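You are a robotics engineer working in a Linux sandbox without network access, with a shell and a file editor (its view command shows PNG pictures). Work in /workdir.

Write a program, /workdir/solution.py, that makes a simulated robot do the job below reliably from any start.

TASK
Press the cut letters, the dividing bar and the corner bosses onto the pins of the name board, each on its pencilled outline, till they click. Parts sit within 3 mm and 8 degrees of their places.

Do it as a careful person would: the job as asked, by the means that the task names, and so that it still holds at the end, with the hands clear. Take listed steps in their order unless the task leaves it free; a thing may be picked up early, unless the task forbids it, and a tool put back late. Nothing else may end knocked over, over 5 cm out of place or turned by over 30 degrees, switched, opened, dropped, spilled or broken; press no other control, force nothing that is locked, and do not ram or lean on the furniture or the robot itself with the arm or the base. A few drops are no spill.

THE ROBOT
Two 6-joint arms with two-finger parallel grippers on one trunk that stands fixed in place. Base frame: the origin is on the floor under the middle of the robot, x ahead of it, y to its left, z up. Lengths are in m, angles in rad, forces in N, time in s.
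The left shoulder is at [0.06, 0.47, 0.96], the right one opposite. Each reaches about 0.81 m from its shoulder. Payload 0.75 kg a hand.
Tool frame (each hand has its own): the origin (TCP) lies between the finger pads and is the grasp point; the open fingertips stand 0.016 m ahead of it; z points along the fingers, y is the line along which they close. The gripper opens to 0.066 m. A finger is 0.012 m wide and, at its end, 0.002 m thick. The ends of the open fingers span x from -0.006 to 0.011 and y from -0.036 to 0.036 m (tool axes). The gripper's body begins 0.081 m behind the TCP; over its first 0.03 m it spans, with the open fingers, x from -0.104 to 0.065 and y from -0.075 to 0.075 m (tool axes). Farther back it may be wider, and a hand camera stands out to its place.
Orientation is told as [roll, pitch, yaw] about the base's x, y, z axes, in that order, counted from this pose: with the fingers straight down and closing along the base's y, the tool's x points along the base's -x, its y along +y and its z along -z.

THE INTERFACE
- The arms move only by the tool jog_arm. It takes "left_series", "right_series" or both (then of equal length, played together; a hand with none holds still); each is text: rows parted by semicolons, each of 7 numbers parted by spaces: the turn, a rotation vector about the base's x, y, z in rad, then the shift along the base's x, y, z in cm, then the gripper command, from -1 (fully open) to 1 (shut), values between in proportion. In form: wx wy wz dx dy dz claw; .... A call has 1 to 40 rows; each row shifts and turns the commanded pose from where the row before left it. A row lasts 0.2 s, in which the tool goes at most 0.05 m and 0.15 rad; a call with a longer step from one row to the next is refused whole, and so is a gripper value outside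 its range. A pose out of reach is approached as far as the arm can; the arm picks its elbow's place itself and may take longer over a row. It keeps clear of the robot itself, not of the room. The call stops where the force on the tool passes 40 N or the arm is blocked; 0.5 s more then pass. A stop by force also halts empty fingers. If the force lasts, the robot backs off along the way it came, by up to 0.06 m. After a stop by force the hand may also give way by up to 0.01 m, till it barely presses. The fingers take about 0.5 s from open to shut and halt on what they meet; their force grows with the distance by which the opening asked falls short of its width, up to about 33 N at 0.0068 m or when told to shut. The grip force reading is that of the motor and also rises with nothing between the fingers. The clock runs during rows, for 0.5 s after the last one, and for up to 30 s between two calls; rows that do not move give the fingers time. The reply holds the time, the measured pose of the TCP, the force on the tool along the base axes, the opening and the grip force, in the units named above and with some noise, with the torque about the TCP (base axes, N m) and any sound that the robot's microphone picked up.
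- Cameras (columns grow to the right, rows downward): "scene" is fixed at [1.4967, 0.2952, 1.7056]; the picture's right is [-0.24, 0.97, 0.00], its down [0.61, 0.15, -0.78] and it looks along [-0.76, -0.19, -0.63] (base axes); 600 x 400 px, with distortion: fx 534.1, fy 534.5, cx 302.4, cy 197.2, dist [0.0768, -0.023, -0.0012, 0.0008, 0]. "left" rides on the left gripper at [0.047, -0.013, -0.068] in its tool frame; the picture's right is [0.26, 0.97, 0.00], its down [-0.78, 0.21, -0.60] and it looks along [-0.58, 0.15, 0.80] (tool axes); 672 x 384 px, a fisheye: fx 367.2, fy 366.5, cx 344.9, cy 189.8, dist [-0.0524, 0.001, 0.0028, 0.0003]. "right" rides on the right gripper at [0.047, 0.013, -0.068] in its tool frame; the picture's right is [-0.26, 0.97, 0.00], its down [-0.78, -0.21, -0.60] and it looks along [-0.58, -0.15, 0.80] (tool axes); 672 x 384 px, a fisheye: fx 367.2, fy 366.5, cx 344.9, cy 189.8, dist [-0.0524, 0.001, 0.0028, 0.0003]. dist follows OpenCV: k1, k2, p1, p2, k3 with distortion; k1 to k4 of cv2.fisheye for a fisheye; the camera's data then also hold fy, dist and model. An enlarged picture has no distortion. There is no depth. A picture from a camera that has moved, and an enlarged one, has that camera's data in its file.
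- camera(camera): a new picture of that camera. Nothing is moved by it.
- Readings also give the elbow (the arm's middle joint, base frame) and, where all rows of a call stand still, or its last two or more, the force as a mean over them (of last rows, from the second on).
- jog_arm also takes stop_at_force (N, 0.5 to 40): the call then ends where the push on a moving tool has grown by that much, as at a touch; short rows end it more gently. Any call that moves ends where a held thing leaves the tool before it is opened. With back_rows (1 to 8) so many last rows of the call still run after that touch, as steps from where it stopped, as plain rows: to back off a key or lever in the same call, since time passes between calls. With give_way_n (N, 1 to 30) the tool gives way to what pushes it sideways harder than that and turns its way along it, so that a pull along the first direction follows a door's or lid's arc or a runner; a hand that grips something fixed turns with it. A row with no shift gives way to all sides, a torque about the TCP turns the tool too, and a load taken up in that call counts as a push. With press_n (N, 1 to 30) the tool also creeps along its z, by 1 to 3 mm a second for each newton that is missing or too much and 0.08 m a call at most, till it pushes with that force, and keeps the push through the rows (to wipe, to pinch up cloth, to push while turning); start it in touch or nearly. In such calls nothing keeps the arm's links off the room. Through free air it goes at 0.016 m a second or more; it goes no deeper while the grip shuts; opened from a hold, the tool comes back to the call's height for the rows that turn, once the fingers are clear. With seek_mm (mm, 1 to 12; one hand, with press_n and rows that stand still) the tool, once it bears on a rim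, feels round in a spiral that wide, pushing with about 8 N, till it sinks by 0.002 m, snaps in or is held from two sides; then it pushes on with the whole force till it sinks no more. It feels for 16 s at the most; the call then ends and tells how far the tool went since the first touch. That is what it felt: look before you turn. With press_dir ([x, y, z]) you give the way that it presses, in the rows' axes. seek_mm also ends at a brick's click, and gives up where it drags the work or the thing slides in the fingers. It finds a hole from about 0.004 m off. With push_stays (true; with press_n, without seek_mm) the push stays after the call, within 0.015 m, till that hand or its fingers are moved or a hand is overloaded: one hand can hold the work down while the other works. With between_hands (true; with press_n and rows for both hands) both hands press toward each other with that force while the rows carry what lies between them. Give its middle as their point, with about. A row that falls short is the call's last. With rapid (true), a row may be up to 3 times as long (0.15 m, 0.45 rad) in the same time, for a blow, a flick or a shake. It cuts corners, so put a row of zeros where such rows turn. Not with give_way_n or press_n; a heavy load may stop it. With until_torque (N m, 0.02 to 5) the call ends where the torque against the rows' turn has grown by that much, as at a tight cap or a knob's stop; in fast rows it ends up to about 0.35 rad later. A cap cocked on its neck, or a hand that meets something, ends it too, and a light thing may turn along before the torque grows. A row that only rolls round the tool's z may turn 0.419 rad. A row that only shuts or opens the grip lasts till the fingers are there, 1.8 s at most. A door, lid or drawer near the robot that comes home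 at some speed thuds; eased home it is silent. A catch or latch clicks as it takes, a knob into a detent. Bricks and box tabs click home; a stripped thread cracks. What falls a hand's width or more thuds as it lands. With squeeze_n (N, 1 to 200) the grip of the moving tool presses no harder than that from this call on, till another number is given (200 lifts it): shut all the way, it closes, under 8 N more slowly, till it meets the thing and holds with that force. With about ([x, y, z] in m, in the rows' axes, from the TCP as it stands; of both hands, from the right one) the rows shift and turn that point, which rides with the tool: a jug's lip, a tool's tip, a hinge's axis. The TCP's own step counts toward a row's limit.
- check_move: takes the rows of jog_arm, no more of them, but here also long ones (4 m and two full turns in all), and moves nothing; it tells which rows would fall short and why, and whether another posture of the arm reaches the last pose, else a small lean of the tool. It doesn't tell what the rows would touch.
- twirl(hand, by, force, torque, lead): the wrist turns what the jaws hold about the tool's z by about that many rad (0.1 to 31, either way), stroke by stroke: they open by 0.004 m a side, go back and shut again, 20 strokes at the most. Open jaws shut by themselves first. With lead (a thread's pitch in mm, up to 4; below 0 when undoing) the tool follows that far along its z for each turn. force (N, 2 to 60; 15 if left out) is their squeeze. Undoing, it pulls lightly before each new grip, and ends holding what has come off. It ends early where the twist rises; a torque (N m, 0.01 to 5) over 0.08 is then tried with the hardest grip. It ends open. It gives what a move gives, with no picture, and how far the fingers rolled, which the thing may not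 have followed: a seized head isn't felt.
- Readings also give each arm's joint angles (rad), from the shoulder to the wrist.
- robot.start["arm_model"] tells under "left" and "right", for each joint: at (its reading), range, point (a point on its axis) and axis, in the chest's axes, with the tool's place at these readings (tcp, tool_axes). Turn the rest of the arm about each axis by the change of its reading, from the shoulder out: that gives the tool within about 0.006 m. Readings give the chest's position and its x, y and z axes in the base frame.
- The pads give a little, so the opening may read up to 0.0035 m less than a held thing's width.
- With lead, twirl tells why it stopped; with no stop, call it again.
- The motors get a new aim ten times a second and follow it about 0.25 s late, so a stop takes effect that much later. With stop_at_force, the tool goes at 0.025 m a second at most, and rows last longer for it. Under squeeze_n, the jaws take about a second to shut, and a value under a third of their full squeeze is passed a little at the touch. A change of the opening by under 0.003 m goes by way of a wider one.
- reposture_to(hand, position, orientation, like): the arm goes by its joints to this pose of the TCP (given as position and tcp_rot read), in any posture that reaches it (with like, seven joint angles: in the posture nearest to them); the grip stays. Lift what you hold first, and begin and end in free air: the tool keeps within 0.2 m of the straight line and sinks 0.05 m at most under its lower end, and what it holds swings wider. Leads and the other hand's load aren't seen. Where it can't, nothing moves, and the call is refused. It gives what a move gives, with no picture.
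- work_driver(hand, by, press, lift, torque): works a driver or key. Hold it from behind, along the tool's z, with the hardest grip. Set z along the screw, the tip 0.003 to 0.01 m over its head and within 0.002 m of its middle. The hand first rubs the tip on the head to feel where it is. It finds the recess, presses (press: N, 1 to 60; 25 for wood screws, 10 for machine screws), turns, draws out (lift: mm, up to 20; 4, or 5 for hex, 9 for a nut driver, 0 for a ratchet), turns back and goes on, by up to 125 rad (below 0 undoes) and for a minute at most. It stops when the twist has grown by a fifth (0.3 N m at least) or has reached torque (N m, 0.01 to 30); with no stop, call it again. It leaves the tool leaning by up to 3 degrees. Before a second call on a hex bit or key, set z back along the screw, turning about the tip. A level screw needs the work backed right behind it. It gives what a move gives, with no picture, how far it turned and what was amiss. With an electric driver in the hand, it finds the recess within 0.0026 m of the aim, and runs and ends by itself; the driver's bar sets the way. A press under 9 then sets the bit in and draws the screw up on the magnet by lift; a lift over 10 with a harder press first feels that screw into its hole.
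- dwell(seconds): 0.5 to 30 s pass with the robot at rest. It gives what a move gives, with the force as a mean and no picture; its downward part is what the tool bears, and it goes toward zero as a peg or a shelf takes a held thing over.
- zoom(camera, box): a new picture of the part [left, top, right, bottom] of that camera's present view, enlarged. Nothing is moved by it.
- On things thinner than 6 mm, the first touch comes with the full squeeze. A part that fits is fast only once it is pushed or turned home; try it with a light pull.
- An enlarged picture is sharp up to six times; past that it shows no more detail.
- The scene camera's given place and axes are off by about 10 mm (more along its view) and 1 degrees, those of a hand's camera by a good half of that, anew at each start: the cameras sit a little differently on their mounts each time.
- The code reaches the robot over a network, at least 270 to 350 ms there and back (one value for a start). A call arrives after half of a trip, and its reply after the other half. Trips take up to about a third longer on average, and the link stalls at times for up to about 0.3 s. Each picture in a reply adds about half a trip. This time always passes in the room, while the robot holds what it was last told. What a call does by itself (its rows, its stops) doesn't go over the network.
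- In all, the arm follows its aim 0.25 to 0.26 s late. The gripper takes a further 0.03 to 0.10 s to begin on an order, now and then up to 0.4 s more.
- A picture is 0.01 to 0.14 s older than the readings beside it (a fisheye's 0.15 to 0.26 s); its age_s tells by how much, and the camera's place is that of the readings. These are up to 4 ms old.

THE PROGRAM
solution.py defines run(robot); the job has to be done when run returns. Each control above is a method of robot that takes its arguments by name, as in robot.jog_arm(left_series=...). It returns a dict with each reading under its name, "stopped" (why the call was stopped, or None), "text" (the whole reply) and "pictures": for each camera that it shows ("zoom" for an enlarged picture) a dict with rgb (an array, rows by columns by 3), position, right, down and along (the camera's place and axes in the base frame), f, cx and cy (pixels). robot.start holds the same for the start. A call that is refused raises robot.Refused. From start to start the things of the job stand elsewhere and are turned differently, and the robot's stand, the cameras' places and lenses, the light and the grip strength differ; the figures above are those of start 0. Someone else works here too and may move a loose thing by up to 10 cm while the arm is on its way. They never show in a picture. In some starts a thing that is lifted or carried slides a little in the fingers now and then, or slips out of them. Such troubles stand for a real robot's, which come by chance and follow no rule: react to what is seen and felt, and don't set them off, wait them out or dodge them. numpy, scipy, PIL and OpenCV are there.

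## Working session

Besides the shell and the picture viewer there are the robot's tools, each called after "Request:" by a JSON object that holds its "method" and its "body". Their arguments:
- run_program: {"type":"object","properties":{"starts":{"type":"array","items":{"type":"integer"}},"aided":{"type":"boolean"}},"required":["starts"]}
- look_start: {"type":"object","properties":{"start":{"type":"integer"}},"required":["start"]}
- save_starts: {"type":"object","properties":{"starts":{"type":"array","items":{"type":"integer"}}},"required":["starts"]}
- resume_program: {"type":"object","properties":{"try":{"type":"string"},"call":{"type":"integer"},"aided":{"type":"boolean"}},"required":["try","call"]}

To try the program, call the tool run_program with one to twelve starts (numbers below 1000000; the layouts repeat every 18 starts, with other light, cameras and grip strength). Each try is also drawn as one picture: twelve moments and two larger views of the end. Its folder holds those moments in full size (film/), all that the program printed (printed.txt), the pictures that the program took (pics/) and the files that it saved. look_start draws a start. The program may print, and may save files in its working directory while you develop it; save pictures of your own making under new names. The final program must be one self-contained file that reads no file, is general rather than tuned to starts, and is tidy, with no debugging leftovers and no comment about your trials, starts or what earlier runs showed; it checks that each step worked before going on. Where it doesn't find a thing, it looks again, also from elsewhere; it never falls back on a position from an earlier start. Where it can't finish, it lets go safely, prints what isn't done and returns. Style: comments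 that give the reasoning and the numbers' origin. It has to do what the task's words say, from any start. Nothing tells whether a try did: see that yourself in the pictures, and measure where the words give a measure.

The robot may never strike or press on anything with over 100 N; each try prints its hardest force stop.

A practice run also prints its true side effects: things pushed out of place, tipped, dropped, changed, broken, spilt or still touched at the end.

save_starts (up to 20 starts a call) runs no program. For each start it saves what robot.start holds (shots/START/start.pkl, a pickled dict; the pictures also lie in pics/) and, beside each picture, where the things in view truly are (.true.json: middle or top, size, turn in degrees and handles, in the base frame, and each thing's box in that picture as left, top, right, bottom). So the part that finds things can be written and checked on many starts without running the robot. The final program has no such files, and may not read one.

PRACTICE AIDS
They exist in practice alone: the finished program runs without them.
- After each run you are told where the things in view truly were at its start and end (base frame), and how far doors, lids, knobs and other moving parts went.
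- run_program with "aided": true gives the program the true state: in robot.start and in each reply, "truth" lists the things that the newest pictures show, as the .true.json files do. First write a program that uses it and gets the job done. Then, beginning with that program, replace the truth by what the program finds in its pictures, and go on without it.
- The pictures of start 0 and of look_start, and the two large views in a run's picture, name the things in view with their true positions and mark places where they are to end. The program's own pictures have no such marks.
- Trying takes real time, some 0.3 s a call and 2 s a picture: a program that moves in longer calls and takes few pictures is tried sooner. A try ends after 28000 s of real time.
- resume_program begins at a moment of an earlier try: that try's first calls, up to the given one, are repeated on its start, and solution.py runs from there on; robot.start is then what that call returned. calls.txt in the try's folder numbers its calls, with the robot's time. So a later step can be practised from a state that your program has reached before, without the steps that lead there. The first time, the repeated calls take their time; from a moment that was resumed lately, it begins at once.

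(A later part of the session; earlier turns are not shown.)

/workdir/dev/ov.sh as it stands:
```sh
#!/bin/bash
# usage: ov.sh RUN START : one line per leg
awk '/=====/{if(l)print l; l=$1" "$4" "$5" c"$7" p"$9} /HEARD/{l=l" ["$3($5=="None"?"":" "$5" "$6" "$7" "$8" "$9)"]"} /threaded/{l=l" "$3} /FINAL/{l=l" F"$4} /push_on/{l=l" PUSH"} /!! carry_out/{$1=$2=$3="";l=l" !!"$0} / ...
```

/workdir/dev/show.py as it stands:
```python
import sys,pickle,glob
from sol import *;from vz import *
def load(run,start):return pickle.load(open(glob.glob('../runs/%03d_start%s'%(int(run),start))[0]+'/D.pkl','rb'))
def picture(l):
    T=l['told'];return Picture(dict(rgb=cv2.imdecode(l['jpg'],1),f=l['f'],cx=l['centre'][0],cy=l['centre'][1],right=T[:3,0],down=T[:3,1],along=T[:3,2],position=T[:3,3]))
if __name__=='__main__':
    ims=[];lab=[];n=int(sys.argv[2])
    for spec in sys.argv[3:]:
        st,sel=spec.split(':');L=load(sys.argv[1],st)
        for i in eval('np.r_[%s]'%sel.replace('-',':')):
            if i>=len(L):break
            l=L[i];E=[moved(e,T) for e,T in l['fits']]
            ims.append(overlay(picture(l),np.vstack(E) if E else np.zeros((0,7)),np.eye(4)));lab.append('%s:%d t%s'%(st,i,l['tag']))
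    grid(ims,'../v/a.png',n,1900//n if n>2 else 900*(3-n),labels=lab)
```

View /workdir/v/a.png

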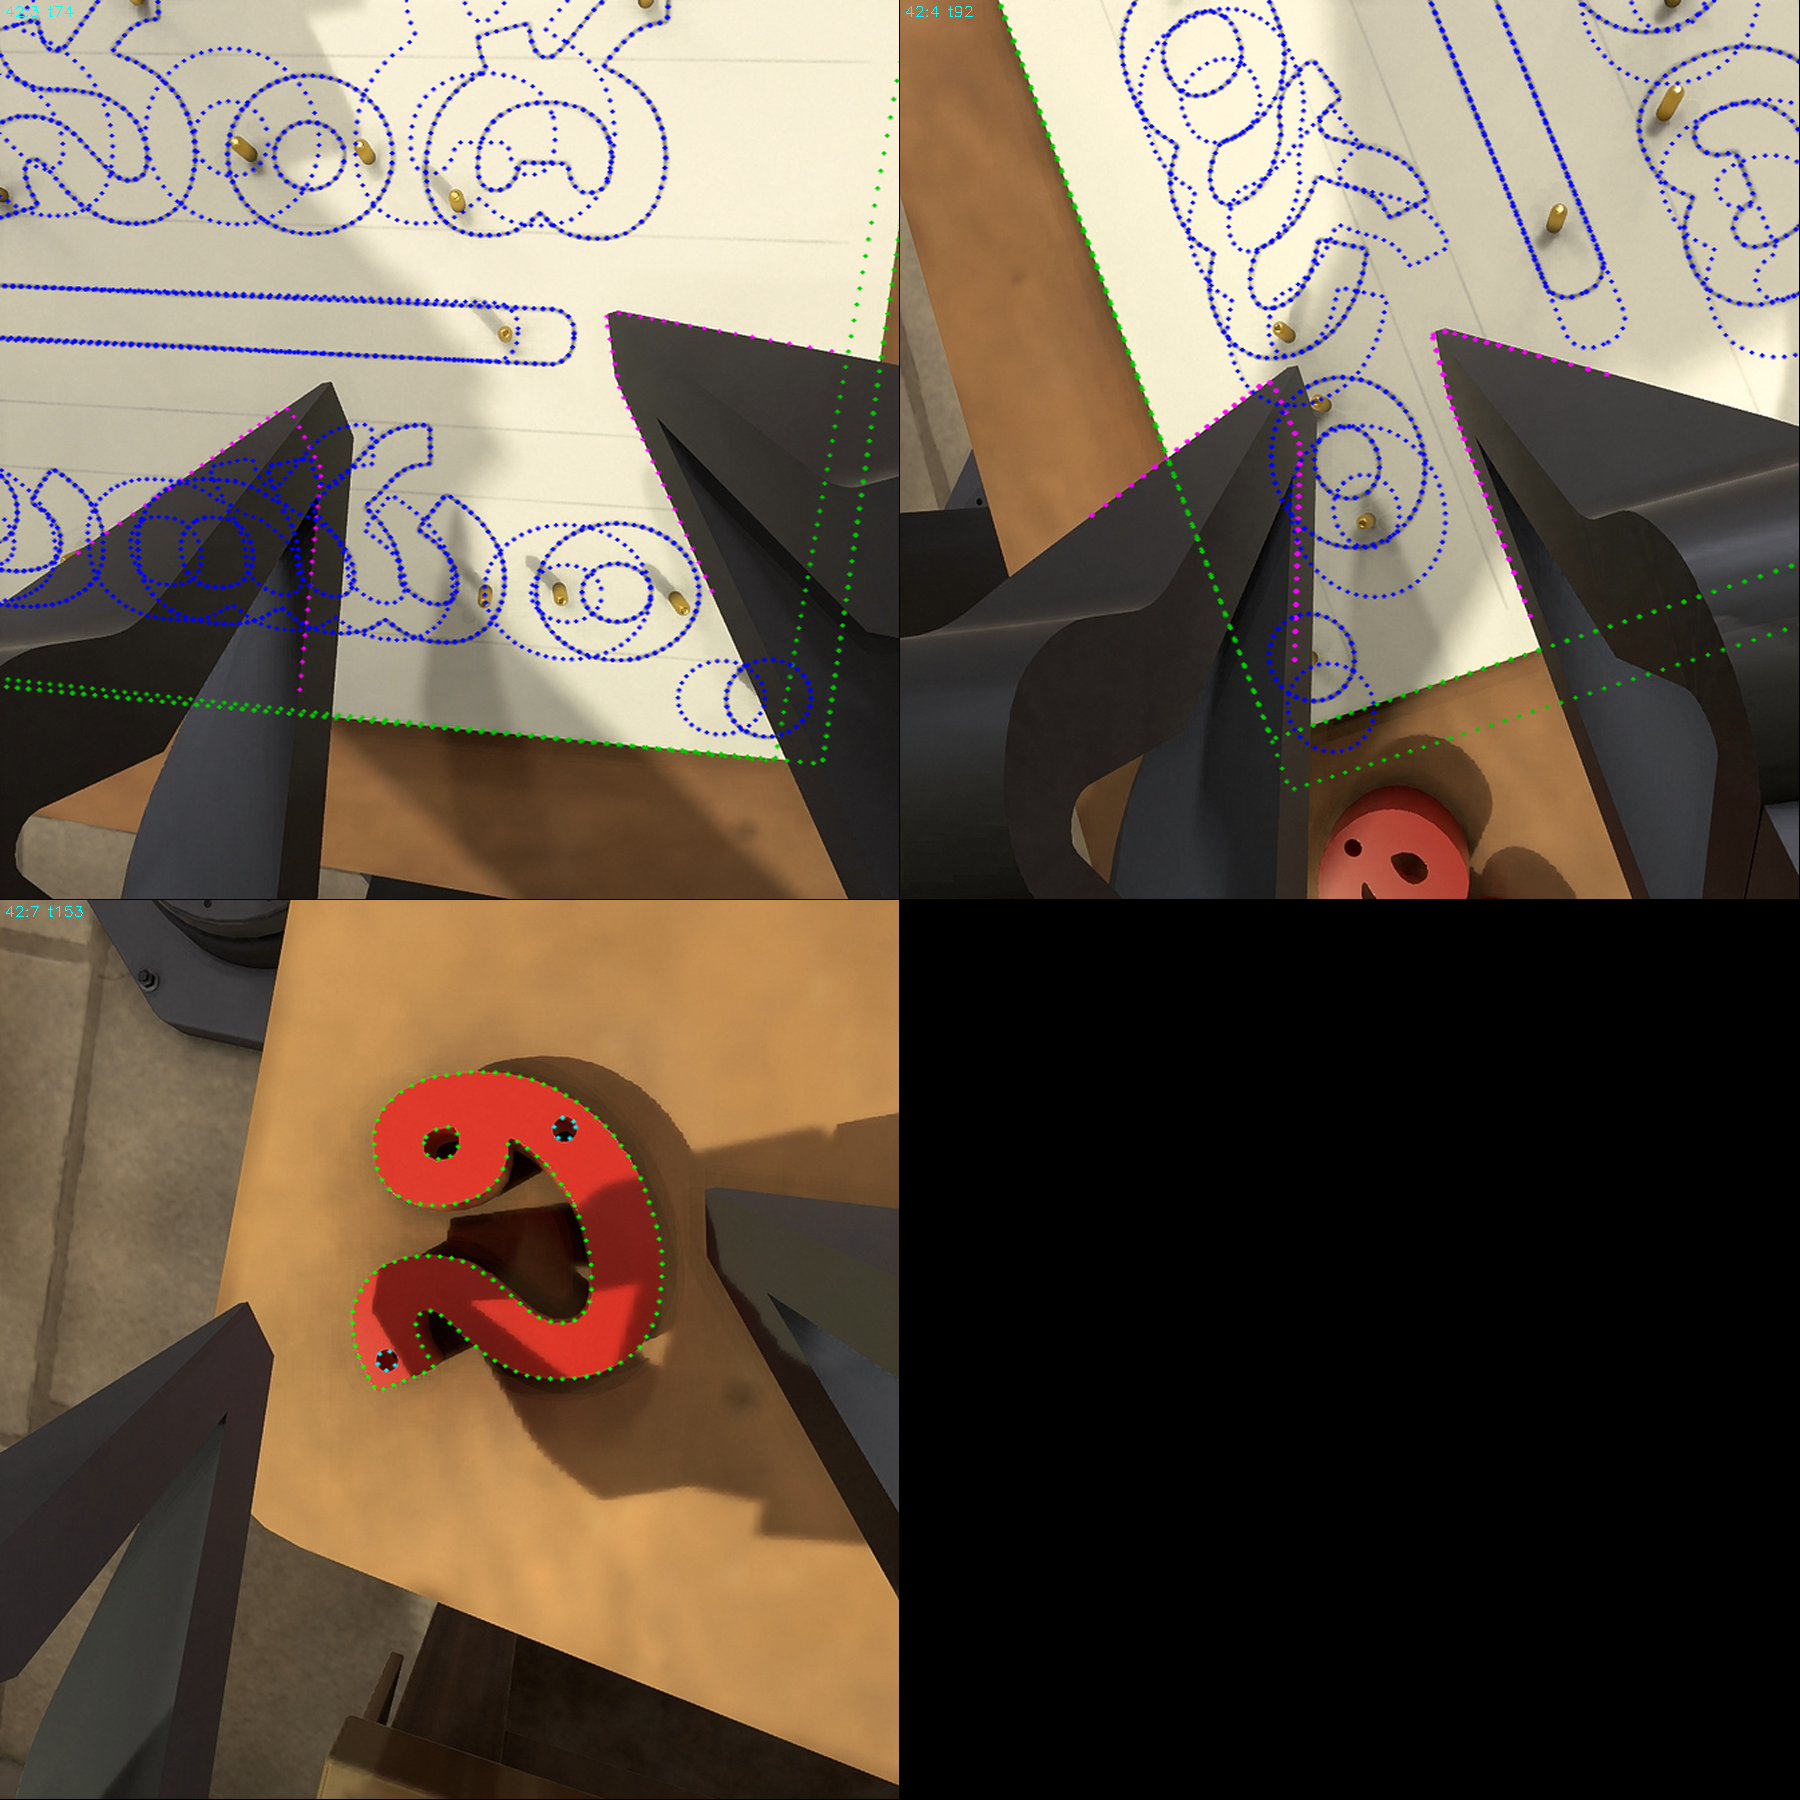

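```bash
cd /workdir; for f in runs/01[5-9]_*/trace.txt; do awk -v f=$f '/pic/{if(l!="")printf "%s ",l; l=""} /\[5\]/{l=(l==""?"":l">")$4} END{print "  " f}' $f; done | sed 's/>\([0-9.]*\)>\([0-9.]*\)>\([0-9.]*\)/>\1,\2,\3/g' | cut -c1-170; ls runs/019_start40 runs/019_start40/film | head -40
```

```text
1.00 0.96 0.99 0.99 0.99 0.83   runs/016_start21/trace.txt
0.69>0.99,0.99,0.99 0.97 0.97 1.00 0.99 0.86   runs/016_start24/trace.txt
0.99 0.96 0.97 0.99 0.97 0.71   runs/016_start28/trace.txt
1.00 0.96 0.98 1.00 0.99 0.88   runs/018_start21/trace.txt
0.99 0.96 0.99 1.00 0.98 0.83   runs/018_start22/trace.txt
0.69>0.99,0.99,0.99 0.97 0.96 0.99 0.98 0.86   runs/018_start24/trace.txt
0.99 0.99 0.95 1.00 0.98 0.86   runs/018_start25/trace.txt
0.99 0.96 0.98 0.99 0.97 0.67>0.67,0.67,0.67   runs/018_start28/trace.txt
1.00 0.98 0.97 0.24>0.99,0.99,0.99 0.98 0.92   runs/018_start31/trace.txt
0.99 0.98 0.98 0.99 0.94 0.90   runs/019_start36/trace.txt
0.69>1.00,1.00,1.00 0.95 0.98 0.93 0.99 0.85   runs/019_start37/trace.txt
0.99 0.90 0.97 0.99 0.97 0.71   runs/019_start38/trace.txt
0.99 0.98 0.97 0.99 0.99 0.85   runs/019_start39/trace.txt
1.00 0.99 0.97 0.26>0.98,0.98,0.98 0.97 0.83   runs/019_start40/trace.txt
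1.00 0.95 0.97 0.99 0.98 0.87   runs/019_start41/trace.txt
0.99 0.97 0.98 0.72 0.57>0.57,0.57,0.57 0.53>0.53,0.53,0.53   runs/019_start42/trace.txt
0.99 0.95 0.98 0.99 0.97 0.91   runs/019_start43/trace.txt
0.99 0.96 0.97 0.99 0.95 0.80   runs/019_start44/trace.txt
0.99 0.95 0.98 1.00 0.99 0.88   runs/019_start45/trace.txt
1.00 0.97 0.97 0.31>0.99,0.99,0.99 0.98 0.63>0.63,0.63,0.63   runs/019_start46/trace.txt
0.99 0.98 0.95 0.30>0.57,0.99,0.99 0.98 0.77   runs/019_start47/trace.txt
runs/019_start40:
D.pkl
calls.txt
film
film.png
pics
printed.txt
solution.py
trace.txt

runs/019_start40/film:
00_0s.png
01_44s.png
02_87s.png
03_157s.png
04_215s.png
05_303s.png
06_379s.png
07_524s.png
08_651s.png
09_896s.png
10_1046s.png
11_1164s.png
```

```bash
cd /workdir; cat src/33_map.py src/35_finding.py
```

```text
# ---------------------------------------------------------------------------------------------
# Maps of the bench: rasters over all that the arms can reach, rows along x and columns along y.
# ---------------------------------------------------------------------------------------------

BENCH_LOW, BENCH_HIGH = np.array([0.15, -0.75]), np.array([0.9, 0.85])
MAP_SIZE = tuple(np.int32(np.round((BENCH_HIGH - BENCH_LOW) / MM)))     # one cell is a millimetre


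def grid_points(cell, height):
    x, y = np.meshgrid(*(np.arange(a, b - cell / 2, cell) for a, b in zip(BENCH_LOW, BENCH_HIGH)),
                       indexing='ij')
    return np.dstack([x, y, np.full(x.shape, height)])


def lookup(raster, points):
    cell = np.int32((points[..., :2] - BENCH_LOW) / MM + 0.5)
    return raster[np.clip(cell[..., 0], 0, MAP_SIZE[0] - 1), np.clip(cell[..., 1], 0, MAP_SIZE[1] - 1)]


def paint(raster, loops, value):
    cv2.fillPoly(raster, [np.int32((loop[:, :2] - BENCH_LOW)[:, ::-1] / MM * 16) for loop in loops],
                 float(value), shift=4)


def widened(raster, radius):
    return cv2.dilate(raster, cv2.getStructuringElement(cv2.MORPH_ELLIPSE, (2 * round(radius / MM) + 1,) * 2))


def board_outline(board):
    return carry(board, np.c_[BOARD_CORNERS, np.zeros(4)])


def hull_of(points):
    return points[cv2.convexHull(np.float32(points[:, :2]), returnPoints=False)[:, 0]]


def map_clutter(picture, camera, board, parts, table_top):
    """How high other things stand over the table at the most.

    What hasn't the colour of the known table top is some thing. It can't reach higher than where
    its column still falls inside that patch of the picture. Patches on the robot's side are floor.
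    """
    table, cell = board[2, 3] - BOARD_THICKNESS, 4 * MM
    picture.cover(carry(inverse(camera), np.vstack([board_outline(board) - depth * UP
                                                    for depth in (-PIN_HEIGHT, BOARD_THICKNESS)])))
    for part in parts:
        picture.cover(carry(inverse(camera) @ part.pose, part.shape.corners))
    picture.blind = cv2.dilate(picture.blind, np.ones((9, 9), np.uint8))
    rgb = cv2.GaussianBlur(picture.rgb, (0, 0), 1.5)
    points = grid_points(cell, table)

    def sample(values, height):
        pixels = picture.project(carry(inverse(camera), points + height * UP))
        return cv2.remap(np.float32(values), np.float32(pixels), None, cv2.INTER_NEAREST)

    known = (lookup(table_top, points) > 0) & (sample(picture.blind == 0, 0) > 0)
    foreign = np.zeros(picture.blind.shape, bool)
    for measure in (redness, brassiness):       # each varies by about 0.04 over the table
        foreign |= np.abs(measure(rgb) - np.median(sample(measure(rgb), 0)[known])) > 0.09
    foreign = cv2.morphologyEx(np.uint8(foreign & (picture.blind == 0)), cv2.MORPH_CLOSE,
                               np.ones((13, 13), np.uint8))
    standing = sample(foreign, 0) > 0
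    labels, _ = ndimage.label(standing)
    near_side = points[..., 0] < points[known][:, 0].min()
    standing = ndimage.binary_opening(standing & ~np.isin(labels, labels[near_side]))
    heights = np.zeros(standing.shape, np.float32)
    for height in np.arange(1, 21) * 6 * MM:
        heights[standing] = height
        standing &= sample(foreign, height) > 0
    return cv2.resize(heights, MAP_SIZE[::-1], interpolation=cv2.INTER_NEAREST)


# ---------------------------------------------------------------------------------------------
# Finding things whose place isn't known yet.
# ---------------------------------------------------------------------------------------------

TILE = np.array([0.165, 0.11])      # half a window of the scene camera, in focal lengths
TILE_F = 1750                       # the focal length (pixels) that such a window comes with


def straighten(data, f, low, high):
    """The window low..high (in focal lengths) of a scene picture, as a pinhole view."""
    lens = np.array([[data['f'], 0, data['cx']], [0, data.get('fy', data['f']), data['cy']], [0, 0, 1]])
    view = np.array([[f, 0, -low[0] * f], [0, f, -low[1] * f], [0, 0, 1]])
    columns, rows = cv2.initUndistortRectifyMap(lens, np.array(data.get('dist', [0.0] * 5)), None, view,
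                                                tuple(np.int32((high - low) * f)), cv2.CV_32FC1)
    height, width = data['rgb'].shape[:2]
    margin = np.minimum(np.minimum(columns, width - 1 - columns), np.minimum(rows, height - 1 - rows))
    rgb = cv2.remap(data['rgb'], columns, rows, cv2.INTER_LINEAR)
    picture = Picture({**data, 'rgb': rgb, 'f': f, 'cx': view[0, 2], 'cy': view[1, 2]})
    picture.blind = np.uint8(margin < 1)
    return picture, margin


def field_of(data):
    centre = np.array([data['cx'], data['cy']])
    return -centre / data['f'], (data['rgb'].shape[1::-1] - centre) / data['f']


def stitch(plain, tiles, low, high):
    """One sharp picture from enlarged ones; each is exposed anew, so it is matched to the plain one."""
    picture, _ = straighten(plain, TILE_F, low, high)
    total, weights = 0.01 * picture.rgb, np.full(picture.blind.shape + (1,), 0.01, np.float32)
    for tile in tiles:
        part, margin = straighten(tile, TILE_F, low, high)
        fair = (margin > 1) & (picture.blind == 0) & (np.maximum(part.rgb, picture.rgb).max(-1) < 235)
        if fair.sum() > 100:
            weight = np.float32(ramp(margin, 1, 25))[..., None]
            total += weight * part.rgb * (picture.rgb[fair].mean(0) / part.rgb[fair].mean(0))
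            weights += weight
    picture.rgb = total / weights
    return picture


def sharp_scene(robot, plain, spots):
    """A sharp picture of that part of the scene camera's view which shows these points."""
    rays = carry(inverse(camera_pose(plain)), spots)
    rays = np.clip(rays[:, :2] / rays[:, 2:], *field_of(plain))
    low, high = rays.min(0), rays.max(0)
    middles = []
    for start, end, half in zip(low, high, TILE):
        count = int(np.ceil((end - start) / (1.85 * half) + 1e-6))
        middles.append(np.interp(np.arange(count) + 0.5, (0, count), (start, end)))
    tiles = [enlarge(robot, 'scene', middle, TILE[0])['pictures']['zoom']
             for middle in itertools.product(*middles)
             if (np.abs(rays - middle) < 0.93 * TILE).all(1).any()]
    return stitch(plain, tiles, low - 0.01, high + 0.01)


def onto_plane(picture, camera, pixels, height):
    rays = np.c_[(pixels - picture.centre) / picture.f, np.ones(len(pixels))] @ camera[:3, :3].T
    return camera[:3, 3] + rays * (height - camera[2, 3]) / np.minimum(rays[:, 2:], -1e-3)


def board_guesses(picture, camera):
    """Poses of pale oblongs with the board's proportions, the likeliest first.

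    Thrown onto any level plane, the board keeps its proportions; its length then gives its height.
    """
    rgb, guesses = cv2.GaussianBlur(picture.rgb, (0, 0), 0.8), []
    for pale, bright in itertools.product((0.55, 0.65, 0.75), (100, 140)):
        mask = cv2.morphologyEx(np.uint8((paleness(rgb) > pale) & (rgb.mean(-1) > bright)),
                                cv2.MORPH_OPEN, np.ones((3, 3), np.uint8))
        for contour in cv2.findContours(mask, cv2.RETR_EXTERNAL, cv2.CHAIN_APPROX_SIMPLE)[0]:
            if cv2.contourArea(contour) < (0.08 * picture.f) ** 2:
                continue
            hull = onto_plane(picture, camera, cv2.convexHull(contour)[:, 0], camera[2, 3] - 1)
            middle, (a, b), angle = cv2.minAreaRect(np.float32(hull[:, :2]))
            length, width = max(a, b), min(a, b)
            flaw = (1 - cv2.contourArea(np.float32(hull[:, :2])) / (a * b)
                    + abs(width / length - BOARD_HALF[1] / BOARD_HALF[0]))
            centre = camera[:3, 3] + np.r_[middle - camera[:2, 3], -1] * 2 * BOARD_HALF[0] / length
            reach = min(np.linalg.norm(centre - shoulder) for shoulder in SHOULDER.values())
            if flaw < 0.2 and reach < 0.9 and centre[0] > 0.2:
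                guesses.append((flaw, level(*centre, (angle + 90 * (b > a)) * DEG)))
    return [pose for _, pose in sorted(guesses, key=lambda guess: guess[0])]


def find_board(picture, camera, guesses, seated=()):
    """The board's pose in the camera's frame, or None. The pencil lines tell its two ends apart."""
    fits = [fit(picture, board_model(seated), inverse(camera) @ guess @ level(0, 0, 0, turn),
                spread([1.5 * DEG, 1.5 * DEG, 2 * DEG], 30 * MM), (8, 4, 2, 1, 0.5))
            for guess in guesses for turn in (0, np.pi)]
    best = max(fits, key=lambda result: result.found, default=None)
    return best.pose if best and best.share > 0.55 else None


class TopView:
    """A picture thrown onto a level plane of the bench; rows run along x and columns along y."""
    CELL = 1.5 * MM

    def __init__(self, picture, camera, height):
        self.points = grid_points(self.CELL, height)
        seen = carry(inverse(camera), self.points)
        pixels = picture.project(seen)
        self.valid = picture.holds(pixels) & (seen[..., 2] > 0.02)
        self.rgb = np.nan_to_num(picture.colours(pixels))

    def blur(self, values, size):
        return cv2.GaussianBlur(np.float32(values), (0, 0), size / self.CELL)

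    def features(self, kind):
        """Where parts of this colour may lie, the direction of the edges there, and the colour.

        Glare can turn a top face white, so whiter patches count too where they are as thin as a part.
        """
        hue = redness(self.rgb) if kind == RED else blueness(self.rgb) + 0.1
        white = ndimage.grey_closing(self.rgb.min(-1), 3)
        glare = ramp(white / (ndimage.grey_opening(white, int(20 * MM / self.CELL)) + 10), 1.1, 1.6)
        coloured = np.maximum(ramp(hue, 0.12, 0.25), 0.8 * glare * (white > 70)) * self.valid
        solid = ndimage.binary_opening(coloured > 0.5)
        near = ndimage.binary_dilation(solid, iterations=int(14 * MM / self.CELL))
        along_x, along_y = (ndimage.gaussian_filter(self.rgb, (0.7, 0.7, 0), order=order)
                            for order in ((1, 0, 0), (0, 1, 0)))
        energy = (along_x ** 2 + along_y ** 2).sum(-1) + (0.05 * self.rgb.mean(-1) + 3) ** 2
        edge = near * ndimage.binary_erosion(self.valid, iterations=2) / energy
        patches = [box for box in ndimage.find_objects(ndimage.label(near)[0])
                   if solid[box].sum() * self.CELL ** 2 > (8 * MM) ** 2]
        return patches, self.blur(np.dstack([(along_x ** 2 - along_y ** 2).sum(-1) * edge,
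                                             2 * (along_x * along_y).sum(-1) * edge,
                                             coloured - 0.5 * self.valid]), MM)

    def peaks(self, scores, turns, count):
        """Rows of x, y, yaw and score at the highest local maxima."""
        top = (scores == ndimage.maximum_filter(scores, int(14 * MM / self.CELL))) & (scores > 0)
        rows = np.c_[self.points[top][:, :2], turns[top], scores[top]]
        return rows[np.argsort(-rows[:, 3])[:count]]


def stencil(shape, turn):
    """Weights for the three features of a top view, for a part turned like this."""
    reach = int(shape.radius / TopView.CELL) + 2
    weights = np.zeros((2 * reach + 1, 2 * reach + 1, 3), np.float32)
    outline = moved(of_kind(shape.outline, shape.kind), level(0, 0, 0, turn))
    doubled = 2 * np.arctan2(outline[:, 4], outline[:, 3])
    row, column = np.int32(np.round(outline[:, :2] / TopView.CELL) + reach).T
    np.add.at(weights, (row, column), -np.c_[np.cos(doubled), np.sin(doubled), 0 * doubled] / len(row))
    grid = (np.moveaxis(np.indices(weights.shape[:2]), 0, -1) - reach) * TopView.CELL
    inside = shape.distance(grid @ about(2, turn)[:2, :2]) < 0
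    weights[..., 2] = 0.5 * inside / inside.sum()
    return weights


def outline_guesses(view, patches, features, shape, count):
    """Likely places of a flat part; a clear match scores about 1."""
    turns = np.arange(0, 2 * np.pi / len(shape.turns), 3.5 * MM / shape.radius)
    stencils = [stencil(shape, turn) for turn in turns]
    reach = len(stencils[0]) // 2
    features = np.pad(features, ((reach, reach), (reach, reach), (0, 0)))
    best, best_turn = np.zeros(view.valid.shape), np.zeros(view.valid.shape)
    for rows, columns in patches:
        patch = features[rows.start:rows.stop + 2 * reach, columns.start:columns.stop + 2 * reach]
        scores = np.array([cv2.matchTemplate(patch, one, cv2.TM_CCORR) for one in stencils])
        best[rows, columns], best_turn[rows, columns] = scores.max(0), turns[scores.argmax(0)]
    return view.peaks(best, best_turn, count)


def boss_guesses(view, count):
    """Spots of a boss's size that are brassier than all around them; a clear one scores about 1."""
    brass = np.where(view.valid, brassiness(view.rgb) - 0.5 * np.maximum(redness(view.rgb), 0), 0)
    middle, fine = view.blur(brass, 4 * MM), view.blur(brass, 2.5 * MM)
    around = np.sort([np.roll(fine, np.int32(shift / view.CELL), (0, 1))
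                      for shift in ellipse(22 * MM, 22 * MM, 12)], axis=0)
    return view.peaks(3 * (middle - around[-3]) * view.valid, 0 * middle, count)


def overlap(part, other):
    """Whether two parts would stand in each other."""
    points = carry(inverse(other.pose) @ part.pose, part.shape.outline[:, :3])
    return (np.linalg.norm(part.pose[:2, 3] - other.pose[:2, 3]) < 15 * MM
            or (other.shape.distance(points) < -MM).mean() > 0.05)


def find_parts(picture, camera, board, wanted, known):
    """Parts of the wanted shapes, besides the known ones. The best matches get their places first."""
    for part in known:
        picture.cover(carry(inverse(camera) @ part.pose, part.shape.corners))
    table, eye = board[2, 3] - BOARD_THICKNESS, camera[:3, 3]
    tops = TopView(picture, camera, table + PART_HEIGHT)
    features = {kind: tops.features(kind) for kind in {shape.kind for shape in wanted} - {BRASS}}
    candidates = []
    for shape in dict.fromkeys(wanted):
        count = wanted.count(shape) + 5
        if shape is BOSS:
            guesses = boss_guesses(TopView(picture, camera, table + 4 * MM), count)
        else:
            guesses = outline_guesses(tops, *features[shape.kind], shape, count)
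        for x, y, yaw, score in guesses:
            # One that lies on the board is higher up the line of sight; a letter may rest on pins.
            foot = np.array([x, y, table])
            raised = foot + (eye - foot) * (BOARD_THICKNESS + 3 * MM * (shape is not BOSS)) / (eye[2] - table)
            on_board = over_board(board, raised)
            result = fit(picture, shape.model, inverse(camera) @ level(*(raised if on_board else foot), yaw),
                         lying_spread(shape, on_board, 20 * DEG),
                         (5, 3, 2, 1, 0.6, 0.6) if shape is BOSS else (2, 1, 0.6, 0.6))
            candidates.append((score + result.share, Part(shape, camera @ result.pose)))
    found, wanted = [], list(wanted)
    for score, part in sorted(candidates, key=lambda candidate: -candidate[0]):
        if score > 1.1 and part.shape in wanted and not any(overlap(part, other)
                                                            for other in found + known):
            found.append(part)
            wanted.remove(part.shape)
    return found


def part_spread(shape, turn, shift):
    """Like spread; but pictures hardly show a boss's turn or the bar's roll, so these are kept."""
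    return spread(np.where({BOSS: (0, 0, 0), BAR: (0, 1, 1)}.get(shape, 1), turn, 0.15 * DEG), shift)


def lying_spread(shape, on_board, turn):
    """How far a part may lie from a guess. On the board it may have come to rest on pins."""
    tilt, height = (6 * DEG, 5 * MM) if on_board else (1.5 * DEG, MM)
    return part_spread(shape, [tilt, tilt, turn], [8 * MM, 8 * MM, 0.5 * MM if shape is BOSS else height])
```

```bash
cd /workdir/dev; python3 show.py 19 1 40:8; grep -n "17[0-9]\.[0-9] s\|16[0-9]\.[0-9] s" ../runs/019_start40/calls.txt; cat ../runs/019_start40/printed.txt | cut -c1-250
```

```text
50:50 160.4 s jog_arm
51:51 162.2 s jog_arm
52:52 164.4 s jog_arm
53:53 173.7 s jog_arm
54:54 174.8 s reposture_to
55:55 176.1 s jog_arm
56:56 177.9 s jog_arm
653:653 1163.4 s jog_arm
Trying again: the right arm stopped: stopped in row 40 (right hand): the held thing left the tool; the commanded pose is now the measured one.
Trying again: the right camera shows no o where it was.
Looking again: a part is missing or out of reach.
Giving up: the right arm stopped: stopped in row 9 (right hand): the arm was blocked (hand on something outside); the commanded pose is now the measured one.
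Not pressed on: ni, bar, boss, boss, boss, boss.
sim 1163 real 1232
```

View /workdir/v/a.png

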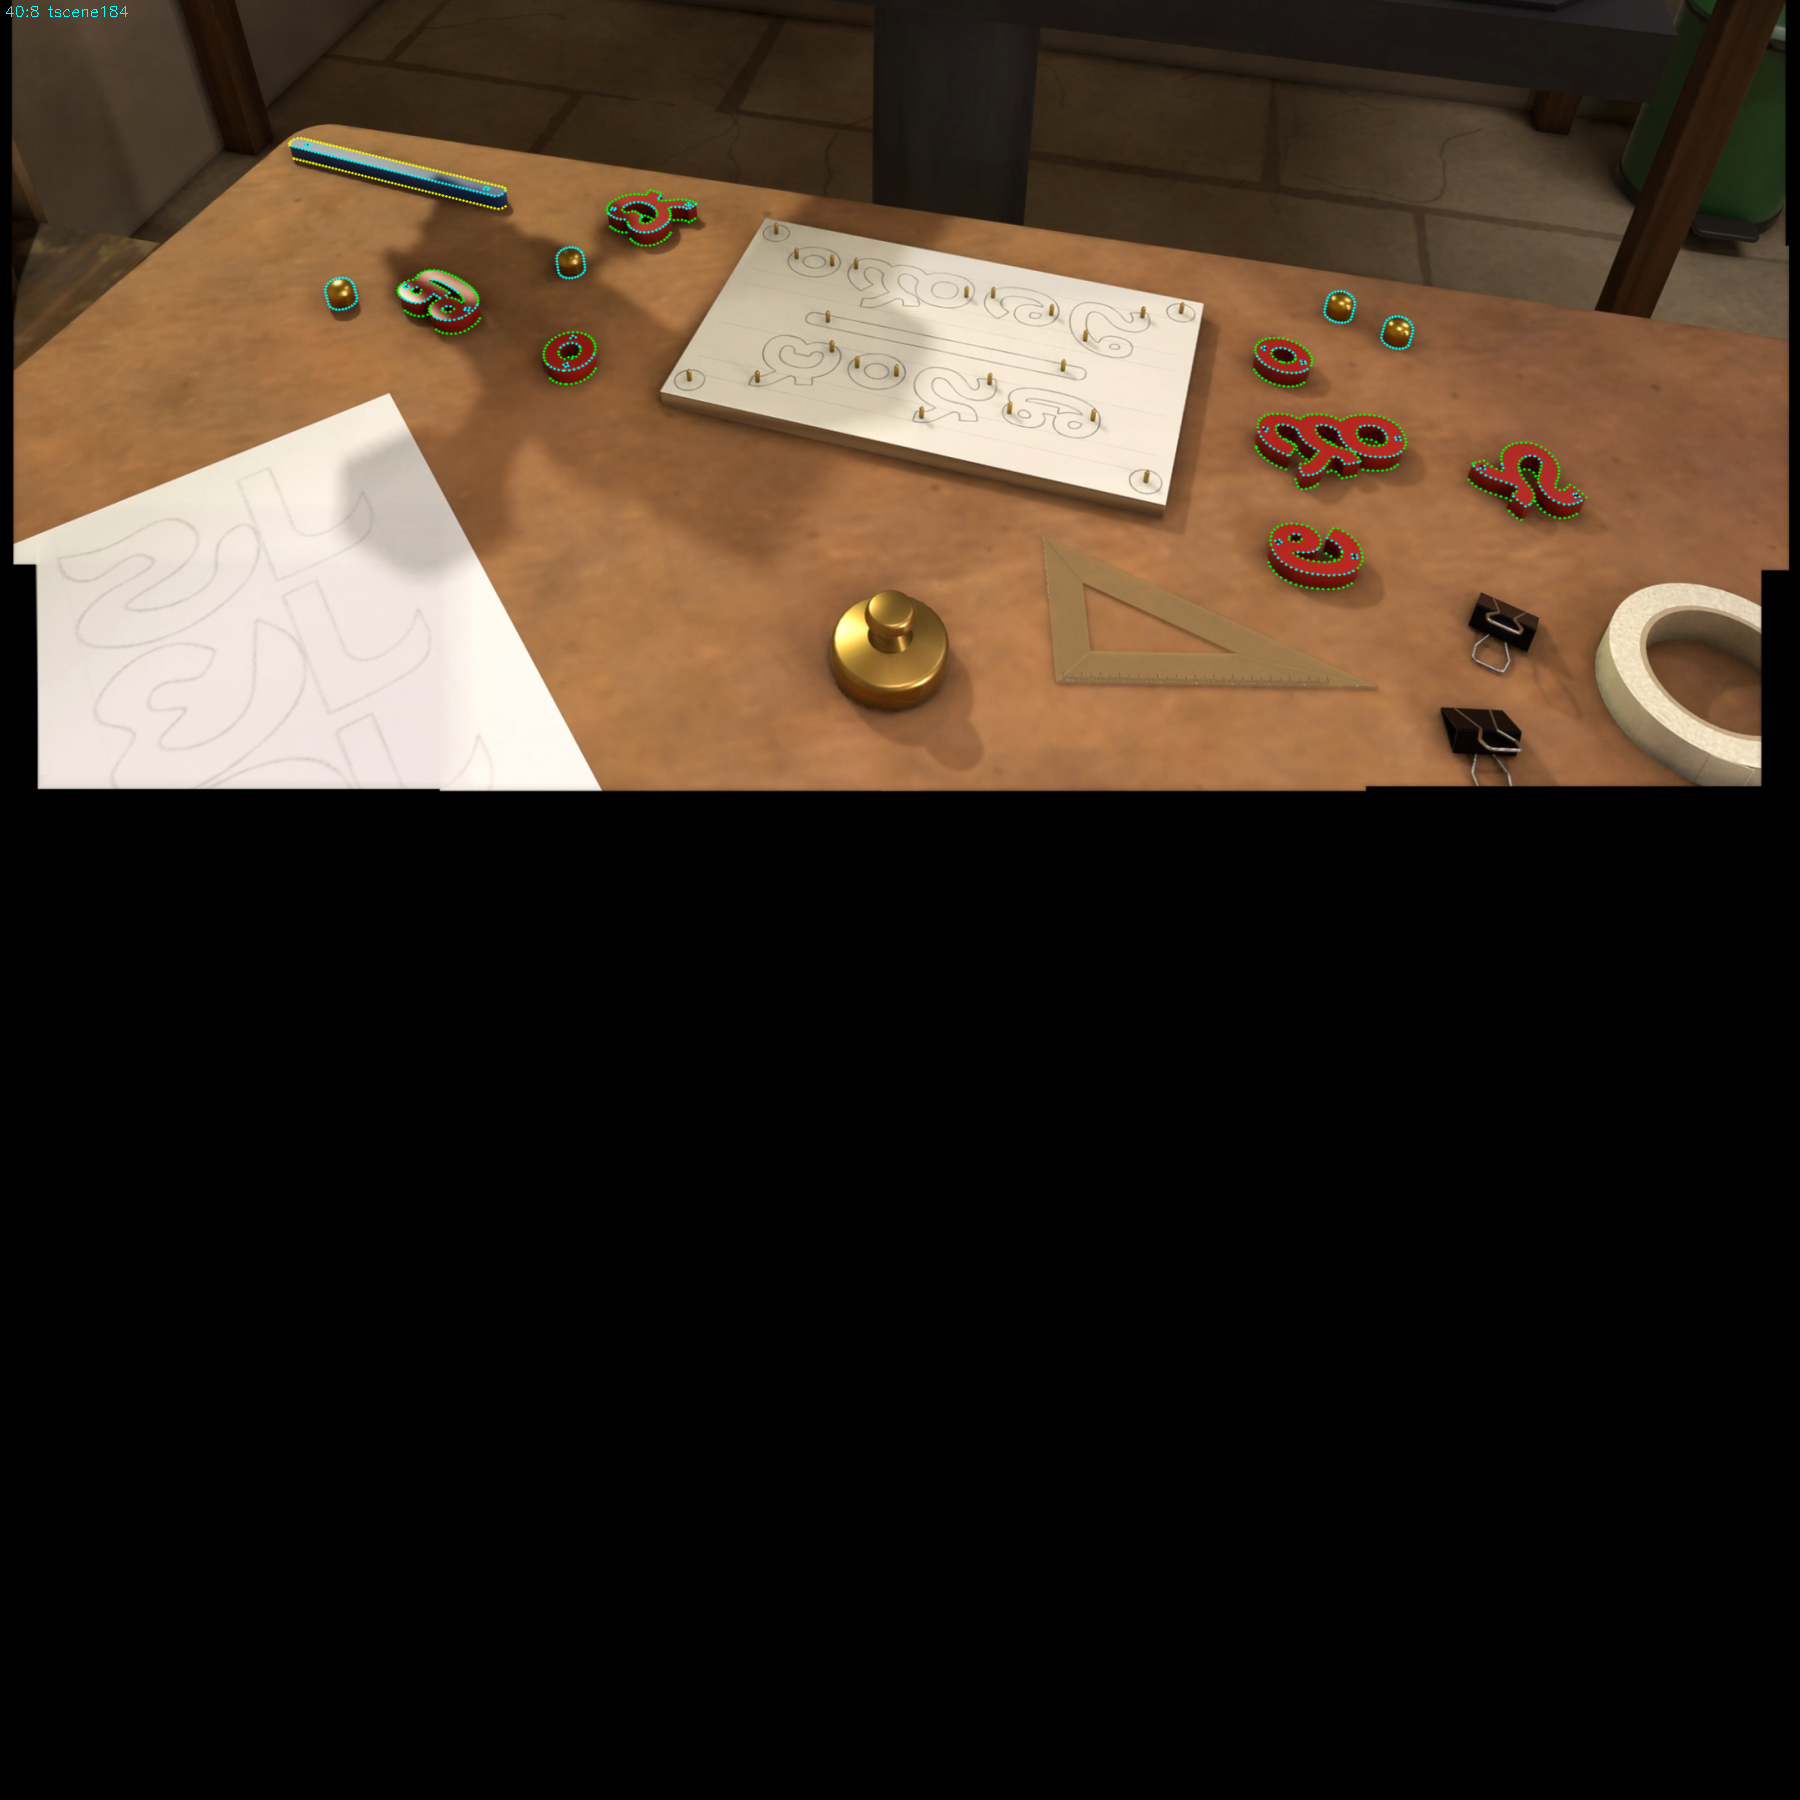

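```bash
cd /workdir/dev; cat p5.py; cat ed.py; cat build.py; ls maps | head -30
```

```text
import pickle,sys,time
from sol import *
np.set_printoptions(suppress=True,linewidth=200,precision=2)
class A:
    def __init__(s,n):s.name=n
for n in eval(sys.argv[1]):
    B,F,H,_,top=pickle.load(open('maps/map%d.pkl'%n,'rb'));t0=time.time()
    sv=Survey(None);sv.state[sv.BOARD]=*B[:3,3],yaw_of(B);b=Bench(sv,[A('left'),A('right')])
    b.loose=[Part(SHAPES[k],p) for k,p in F];b.clutter=np.float32(H);b.table_top=np.float32(top);o='';slid=np.zeros(3)
    for kind in (RED,BLUE,BRASS):
        for it in range(30):
            parts=[p for p in b.loose if p.shape.kind==kind]
            if not parts:break
            leg=b.next_leg(parts);sh=leg.part.shape
            if leg.cost>NO_GOOD:o+=' FAIL:'+sh.name;b.loose.remove(leg.part);continue
            if leg.place is None:
                leg.part.pose=sv.board()@leg.goal;o+=' %s:%s>%.0f%s'%(leg.arm.name[0],sh.name,leg.cost,'TBL'[round(leg.goal[2,3]/.012)+1])
            else:
                q=sv.joints_for(leg.arm,sv.board()@leg.goal@leg.grip)
                b.loose.remove(leg.part);b.seated[leg.place]=Part(sh,leg.goal);o+=' %s:%s=%.0f'%(leg.arm.name[0],sh.name,leg.cost)+('(e%.1f)'%q[2] if q[2]<1.05 else '')
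                if kind!=BRASS:
                    s=b.best_slide([p for i,p in enumerate(PLACES) if i not in b.seated],slid,(sv.board()@leg.goal@leg.grip)[:3,3])
                    if s is not None:slid+=s;sv.move_board(shifted(sv.board(),s),0,0);o+=' SLIDE%s'%(s[:2]*1e3)
    print(n,o,'%.0fs'%(time.time()-t0),flush=True)
def sub(path, old, new, count=1):
    s=open(path).read()
    assert s.count(old)>=1, (path, old[:60])
    assert count!=1 or s.count(old)==1, (path, 'multi', old[:60])
    open(path,'w').write(s.replace(old,new))
def between(path, a, b, new):
    s=open(path).read()
    assert s.count(a)==1,(path,a,s.count(a))
    i=s.index(a); j=s.index(b,i) if b else len(s)
    open(path,'w').write(s[:i]+new+s[j:])
F,S,V,M,N,A,U,G,P,H,J=['/workdir/src/'+n for n in '10_frames.py 20_shapes.py.in 30_vision.py 33_map.py 35_finding.py 40_arm.py 50_survey.py 60_grips.py 70_planning.py 80_hand.py 90_job.py'.split()]
import glob,sys,os
os.chdir(os.path.dirname(os.path.abspath(__file__)))
open('../src/20_shapes.py','w').write(open('../src/20_shapes.py.in').read().replace('@LETTERS@',open('letters.txt').read()))
s=''.join(open(f).read() for f in sorted(glob.glob('../src/*.py')))
open('sol.py','w').write(s)
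if len(sys.argv)>1:
    open('../solution.py','w').write((s+''.join(open(f).read() for f in sys.argv[1:] if f!='final')).rstrip()+'\n')
map18.pkl
map19.pkl
map20.pkl
map21.pkl
map22.pkl
map23.pkl
map24.pkl
map25.pkl
map26.pkl
map27.pkl
map28.pkl
map29.pkl
map30.pkl
map31.pkl
map32.pkl
map33.pkl
map34.pkl
map35.pkl
```

```bash
cd /workdir; for s in 46 47 43 38; do echo == $s; dev/ov.sh 19 $s; cat runs/019_start$s/printed.txt | cut -c1-200; grep -h "slid" runs/019_start$s/trace.txt | uniq -f1; grep stock runs/019_start$s/trace.txt | sed 's/stock.*missing/missing/' | grep missing; done
```

```text
== 46
114 right aa c6.2 pNone
192 left o c0.1 p7 True [snap] F0.16
275 left la c0.6 p5 True [snap] F0.33
359 left ya c0.5 p6 True [snap] F0.26
435 left na c0.7 p1 True [snap] F0.17
548 left aa c0.8 p0 True [snap] F0.25
636 left da c1.2 p3 True [snap] F0.24
742 right o c5.4 pNone
789 left o c0.2 p2 True [snap] F0.36 LOOK
929 left ni c45.8 p4 [None stopped in row 11 (left] !!   the left arm stopped: stopped in row 11 (left hand): the held thing left the tool; the commanded pose is now the measured one LOOK
1056 left ni c46.4 p4 True [snap] F0.17
1151 right bar c5.5 pNone
1199 left bar c0.3 p8 True [snap] F0.31
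1285 left boss c0.1 p11 True [snap] F0.36
1355 left boss c0.1 p9 True [snap] F0.25
1420 left boss c0.2 p12 True [snap] F0.18
1482 right boss c1.7 p10 True [snap] F0.30
Looking again: a part is missing or out of reach.
Trying again: the left arm stopped: stopped in row 11 (left hand): the held thing left the tool; the commanded pose is now the measured one.
Looking again: a part is missing or out of reach.
All 13 parts are pressed on.
sim 1587 real 1625
  270     slid [0. 0. 0.]
  114    missing ['ni'] board [  446.79   172.43   755.22 -1632.33]
  877    missing ['ni'] board [  441.78   175.57   754.34 -1634.12]
  982    missing ['ni'] board [  441.85   175.75   754.34 -1633.81]
  982    missing ['ni'] board [  441.85   175.75   754.34 -1633.81]
== 47
112 right aa c7.9 pNone
188 left aa c1.1 p0 True [snap] slid F0.24
281 right ni c7.6 pNone
329 left ni c1.1 p4 True [snap] slid F0.02
406 left la c0.3 p5 True [snap] slid F0.22
478 right o c0.6 p7 True [snap] slid F0.76
608 left o c0.6 p2 True [snap] slid F0.43
688 left na c1.6 p1 [None stopped in row 11 (left] !!   the left arm stopped: stopped in row 11 (left hand): the held thing left the tool; the commanded pose is now the measured one
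730 left ya c6.4 pNone
796 left ya c0.7 p6 True [snap] slid F0.11
870 left na c2.6 p1 !!   the na has left the fingers
898 left na c2.8 p1 True [snap] slid F0.19
990 right da c6.0 p3 True [snap] slid F0.13
1087 right bar c8.3 pNone
1136 left bar c1.0 p8 True [snap] slid F0.25
1226 left boss c0.1 p11 True [snap] F0.27
1291 right boss c0.1 p12 True [snap] F0.19
1399 left boss c0.2 p9 True [snap] F0.12
1490 right boss c6.4 p10 True [snap] F0.25
Trying again: the left arm stopped: stopped in row 11 (left hand): the held thing left the tool; the commanded pose is now the measured one.
Trying again: the na has left the fingers.
All 13 parts are pressed on.
sim 1618 real 1626
  275     slid [-20.66 -21.08   0.  ]
  112    missing [] board [  549.23   125.41   755.43 -1534.81]
  730    missing [] board [  525.65    99.37   754.22 -1510.11]
  898    missing [] board [  524.9     99.75   754.11 -1511.43]
== 43
116 right o c5.7 p2 True [snap] [pop] slid F0.32
228 right da c7.6 pNone
280 left da c1.0 p3 True [snap] slid F0.33
359 left o c0.2 p7 True [snap] slid F0.48
424 left ya c0.4 p6 True [snap] slid F0.23
546 left na c0.8 p1 True [snap] slid F0.18
623 right aa c1.0 p0 True [snap] slid F0.18
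744 right ni c7.6 pNone
789 right ni c1.3 p4 True [snap] slid F0.26
870 left la c2.4 p5 True [snap] slid F0.12
971 right bar c6.0 p8 True [snap] slid F0.16
1073 left boss c0.1 p10 True [snap] F0.17
1156 right boss c0.2 p9 True [snap] F0.31
1245 left boss c0.2 p12 True [snap] F0.14
1330 right boss c0.4 p11 True [snap] F0.06
All 13 parts are pressed on.
sim 1436 real 1489
  223     slid [-22.35 -13.24   0.  ]
  116    missing [] board [ 503.98   75.66  753.48 1625.82]
== 38
111 right ni c6.2 pNone
184 right aa c6.5 pNone
238 right da c6.6 pNone
271 left o c0.2 p2 True [snap] F0.35
363 right o c0.3 p7 True [snap] F0.25
468 left la c0.5 p5 True [snap] F0.20
541 left ya c0.8 p6 True [snap] F0.10
629 left aa c1.0 p0 True [snap] F0.34
714 left na c1.6 p1 True [snap] F0.27
822 left ni c2.7 p4 True [snap] slid F0.19
910 left da c2.5 p3 True [snap] slid F0.17
1000 right bar c5.3 pNone
1053 left bar c0.2 p8 True [snap] slid F0.37
1144 left boss c0.1 p11 True [snap] F0.50
1211 left boss c0.1 p9 True [snap] F0.24
1273 right boss c0.2 p12 True [snap] F0.32
1360 left boss c2.5 p10 True [snap] F0.30
All 13 parts are pressed on.
sim 1447 real 1506
  359     slid [0. 0. 0.]
  906     slid [-15.78  29.79   0.  ]
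  111    missing [] board [  512.14   136.54   754.55 -1525.  ]
```

```bash
cd /workdir; grep -n "pop" -B32 -A14 runs/019_start43/trace.txt | cut -c1-200; grep -l "pop" runs/*/trace.txt
```

```text
71-  196      c [-0.4  -0.36 -0.08  0.71  0.    8.48] drop 0.3 lag [-1.3  4.6 18.   3.8 -6.4 -5.4] F [-5.4 -7.4  2.2]
72-  198      c [-0.48 -0.5  -0.2   0.73  0.07  7.66] drop 0.9 lag [-1.7  4.7 15.2 -1.3  0.4  2.2] F [-10.  -14.5   3.4]
73-  199      c [ 0.09 -0.02 -0.34 -1.31  1.03  8.26] drop 0.9 lag [ -0.6   3.   18.1  -2.3 -12.    4.5] F [2.1 2.  2.3]
74-  200      c [ 0.08 -0.    0.09 -1.59  0.23  8.31] drop 0.9 lag [ -0.5   2.6  19.2   6.7 -16.7  -8.4] F [-1.1 -1.8  3.5]
75-  201      c [-0.43 -0.41 -0.04 -0.67 -0.74  8.68] drop 0.9 lag [ 0.8  2.1 14.1 -0.  -6.   2.8] F [ -9.6 -11.9   5. ]
76-  202      c [-0.48 -0.49  0.02 -0.58 -0.87  8.66] drop 0.0 lag [ 2.1  2.6 12.5  0.1 -3.6  3.4] F [-10.5 -12.6   4. ]
77-  203      c [-0.42 -0.48  0.17 -0.86 -0.67  8.59] drop 0.3 lag [ 3.1  3.9  9.   2.  -0.8  0.5] F [-11.5 -13.8   5.7]
78-  204      c [-0.42 -0.39  0.23 -1.01 -0.5   8.63] drop 0.0 lag [ 4.2  4.4  9.1  5.7 -3.8 -3.4] F [-8.2 -9.1  3.4]
79-  205      c [-0.46 -0.34  0.29 -1.04 -0.42  8.56] drop 0.3 lag [ 5.2  5.2  8.1  9.  -5.7 -7. ] F [1.7 3.5 3.9]
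80-  206      c [-0.36 -0.17  0.39 -1.27 -0.12  8.11] drop 0.9 lag [  5.6   6.    7.5  14.8  -9.9 -14.1] F [4.5 8.2 5.9]
81-  207      c [-0.55 -0.26  0.2  -0.69 -0.11  7.99] drop 0.0 lag [  7.1   5.7   9.5  12.2 -15.1  -9.2] F [-4.9 -3.6  5.3]
82-  208      c [-0.53 -0.32  0.34 -0.34 -0.04  8.1 ] drop 0.0 lag [  7.4   5.2  10.9  14.1 -17.7 -13.2] F [-0.4  1.7  4. ]
83-  209      c [-0.62 -0.34  0.34 -0.13 -0.11  8.09] drop 0.9 lag [  7.2   4.1   9.8  15.2 -14.9 -13.9] F [-4.4 -2.3  5.1]
84-  209      pic 10
85-  209       fit [2, 6] 0.71 116 [ 0.37  1.   -0.76 -0.1   0.    0.12]
86-  209       fit [0, 1] 0.70 391 [-0.01  0.    0.03 -0.8  -0.15 -0.26]
87-  209      REL [-0.35  0.69 -0.42 -1.24 -1.13  8.08] q [0.94 1.12 0.81 0.27 0.56 2.69]
88-  211      c [-0.16  0.35 -0.63  0.88  0.88  7.36] drop 0.0 lag [  7.8   4.9   9.8   8.2 -15.1  -4.1] F [-1.7 -0.1  4. ]
89-  212      c [-0.15  0.34 -0.63  0.87  0.8   7.15] drop 0.9 lag [  6.3   3.3  11.4   9.1 -14.8  -1.7] F [5.5 9.1 2.6]
90-  213      c [ 0.06 -0.07 -0.42  1.94  0.85  5.8 ] drop 0.9 lag [  4.8   2.2  13.6   3.  -12.2  -0.3] F [-6.  -5.6  3.6]
91-  214      c [-0.08 -0.32 -0.5   2.81  0.46  3.85] drop 0.9 lag [ 3.4  2.  16.2 -1.4 -8.4  4.7] F [ -9.9 -11.8   4. ]
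92-  215      c [-0.15 -0.53 -0.49  2.66  0.69  1.63] drop 0.9 lag [ 2.2  7.6  8.3 -5.8  0.1  8.9] F [-2.5 -3.3  2.8]
93-  215      pic 11
94-  215       fit [2, 6] 0.74 121 [ 0.22  0.08 -0.63 -0.    0.04  0.06]
95-  215       fit [0, 1] 0.72 342 [-0.02 -0.01  0.04 -1.91  0.17 -0.07]
96-  215      REL [ 0.1  -0.35 -1.05 -0.47  0.1   1.72] q [0.94 1.13 0.8  0.24 0.57 2.71]
97-  215     threaded True
98-  217     p [-0.13 -0.01  0.06  0.81 -1.52 -1.35] F [-3.2 -4.7  4.3] op 31.9
99-  218     HEARD snap STOP None
100-  218     p [-0.06 -0.07 -0.08  0.96 -1.55 -2.54] F [5.7 7.9 4.4] op 31.9
101-  219     p [ 0.    0.06 -0.1   0.91 -1.7  -2.71] F [2.9 3.3 8.1] op 31.9
102-  220     p [-0.07 -0.01 -0.15  0.97 -1.73 -2.65] F [ 0.8 -1.   5. ] op 31.9
103:  223     HEARD pop STOP None
104-  223     slid [-22.35 -13.24   0.  ]
105-  223   release 
106-  226   inspect 
107-  228      pic 12
108-  228       fit [2, 6] 0.80 143 [ 0.87 -0.51  0.58  1.07 -0.62  0.45]
109-  228       fit [0, 1] 0.86 826 [-0.    0.04  0.12 -1.27  0.49 -0.04]
110-  228     FINAL beside 0.32 [0.41 0.63]
111-  228  carry_out ===== right da cost 7.6 place None from [ 547.49 -138.93  740.85] to [-54.24  80.12   0.  ] lean 24 real 297
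112-  228   approach 
113-  248      pic 13
114-  248       search [2, 6] 0.82 253 [-0.13 -0.   -0.29  0.04 -0.11  1.66]
115-  248   take 
116-  254      settled 3 [-1.4   1.19  0.65] sag [ 3. 26.  6.  2. -6.  8.] F [10.6  9.7 -4.5]
117-  257      settled 2 [-0.75  1.11  2.22] sag [-0. 27.  6. -1. -6.  4.] F [2.8 2.7 1.7]
runs/018_start31/trace.txt
runs/019_start36/trace.txt
runs/019_start43/trace.txt
```

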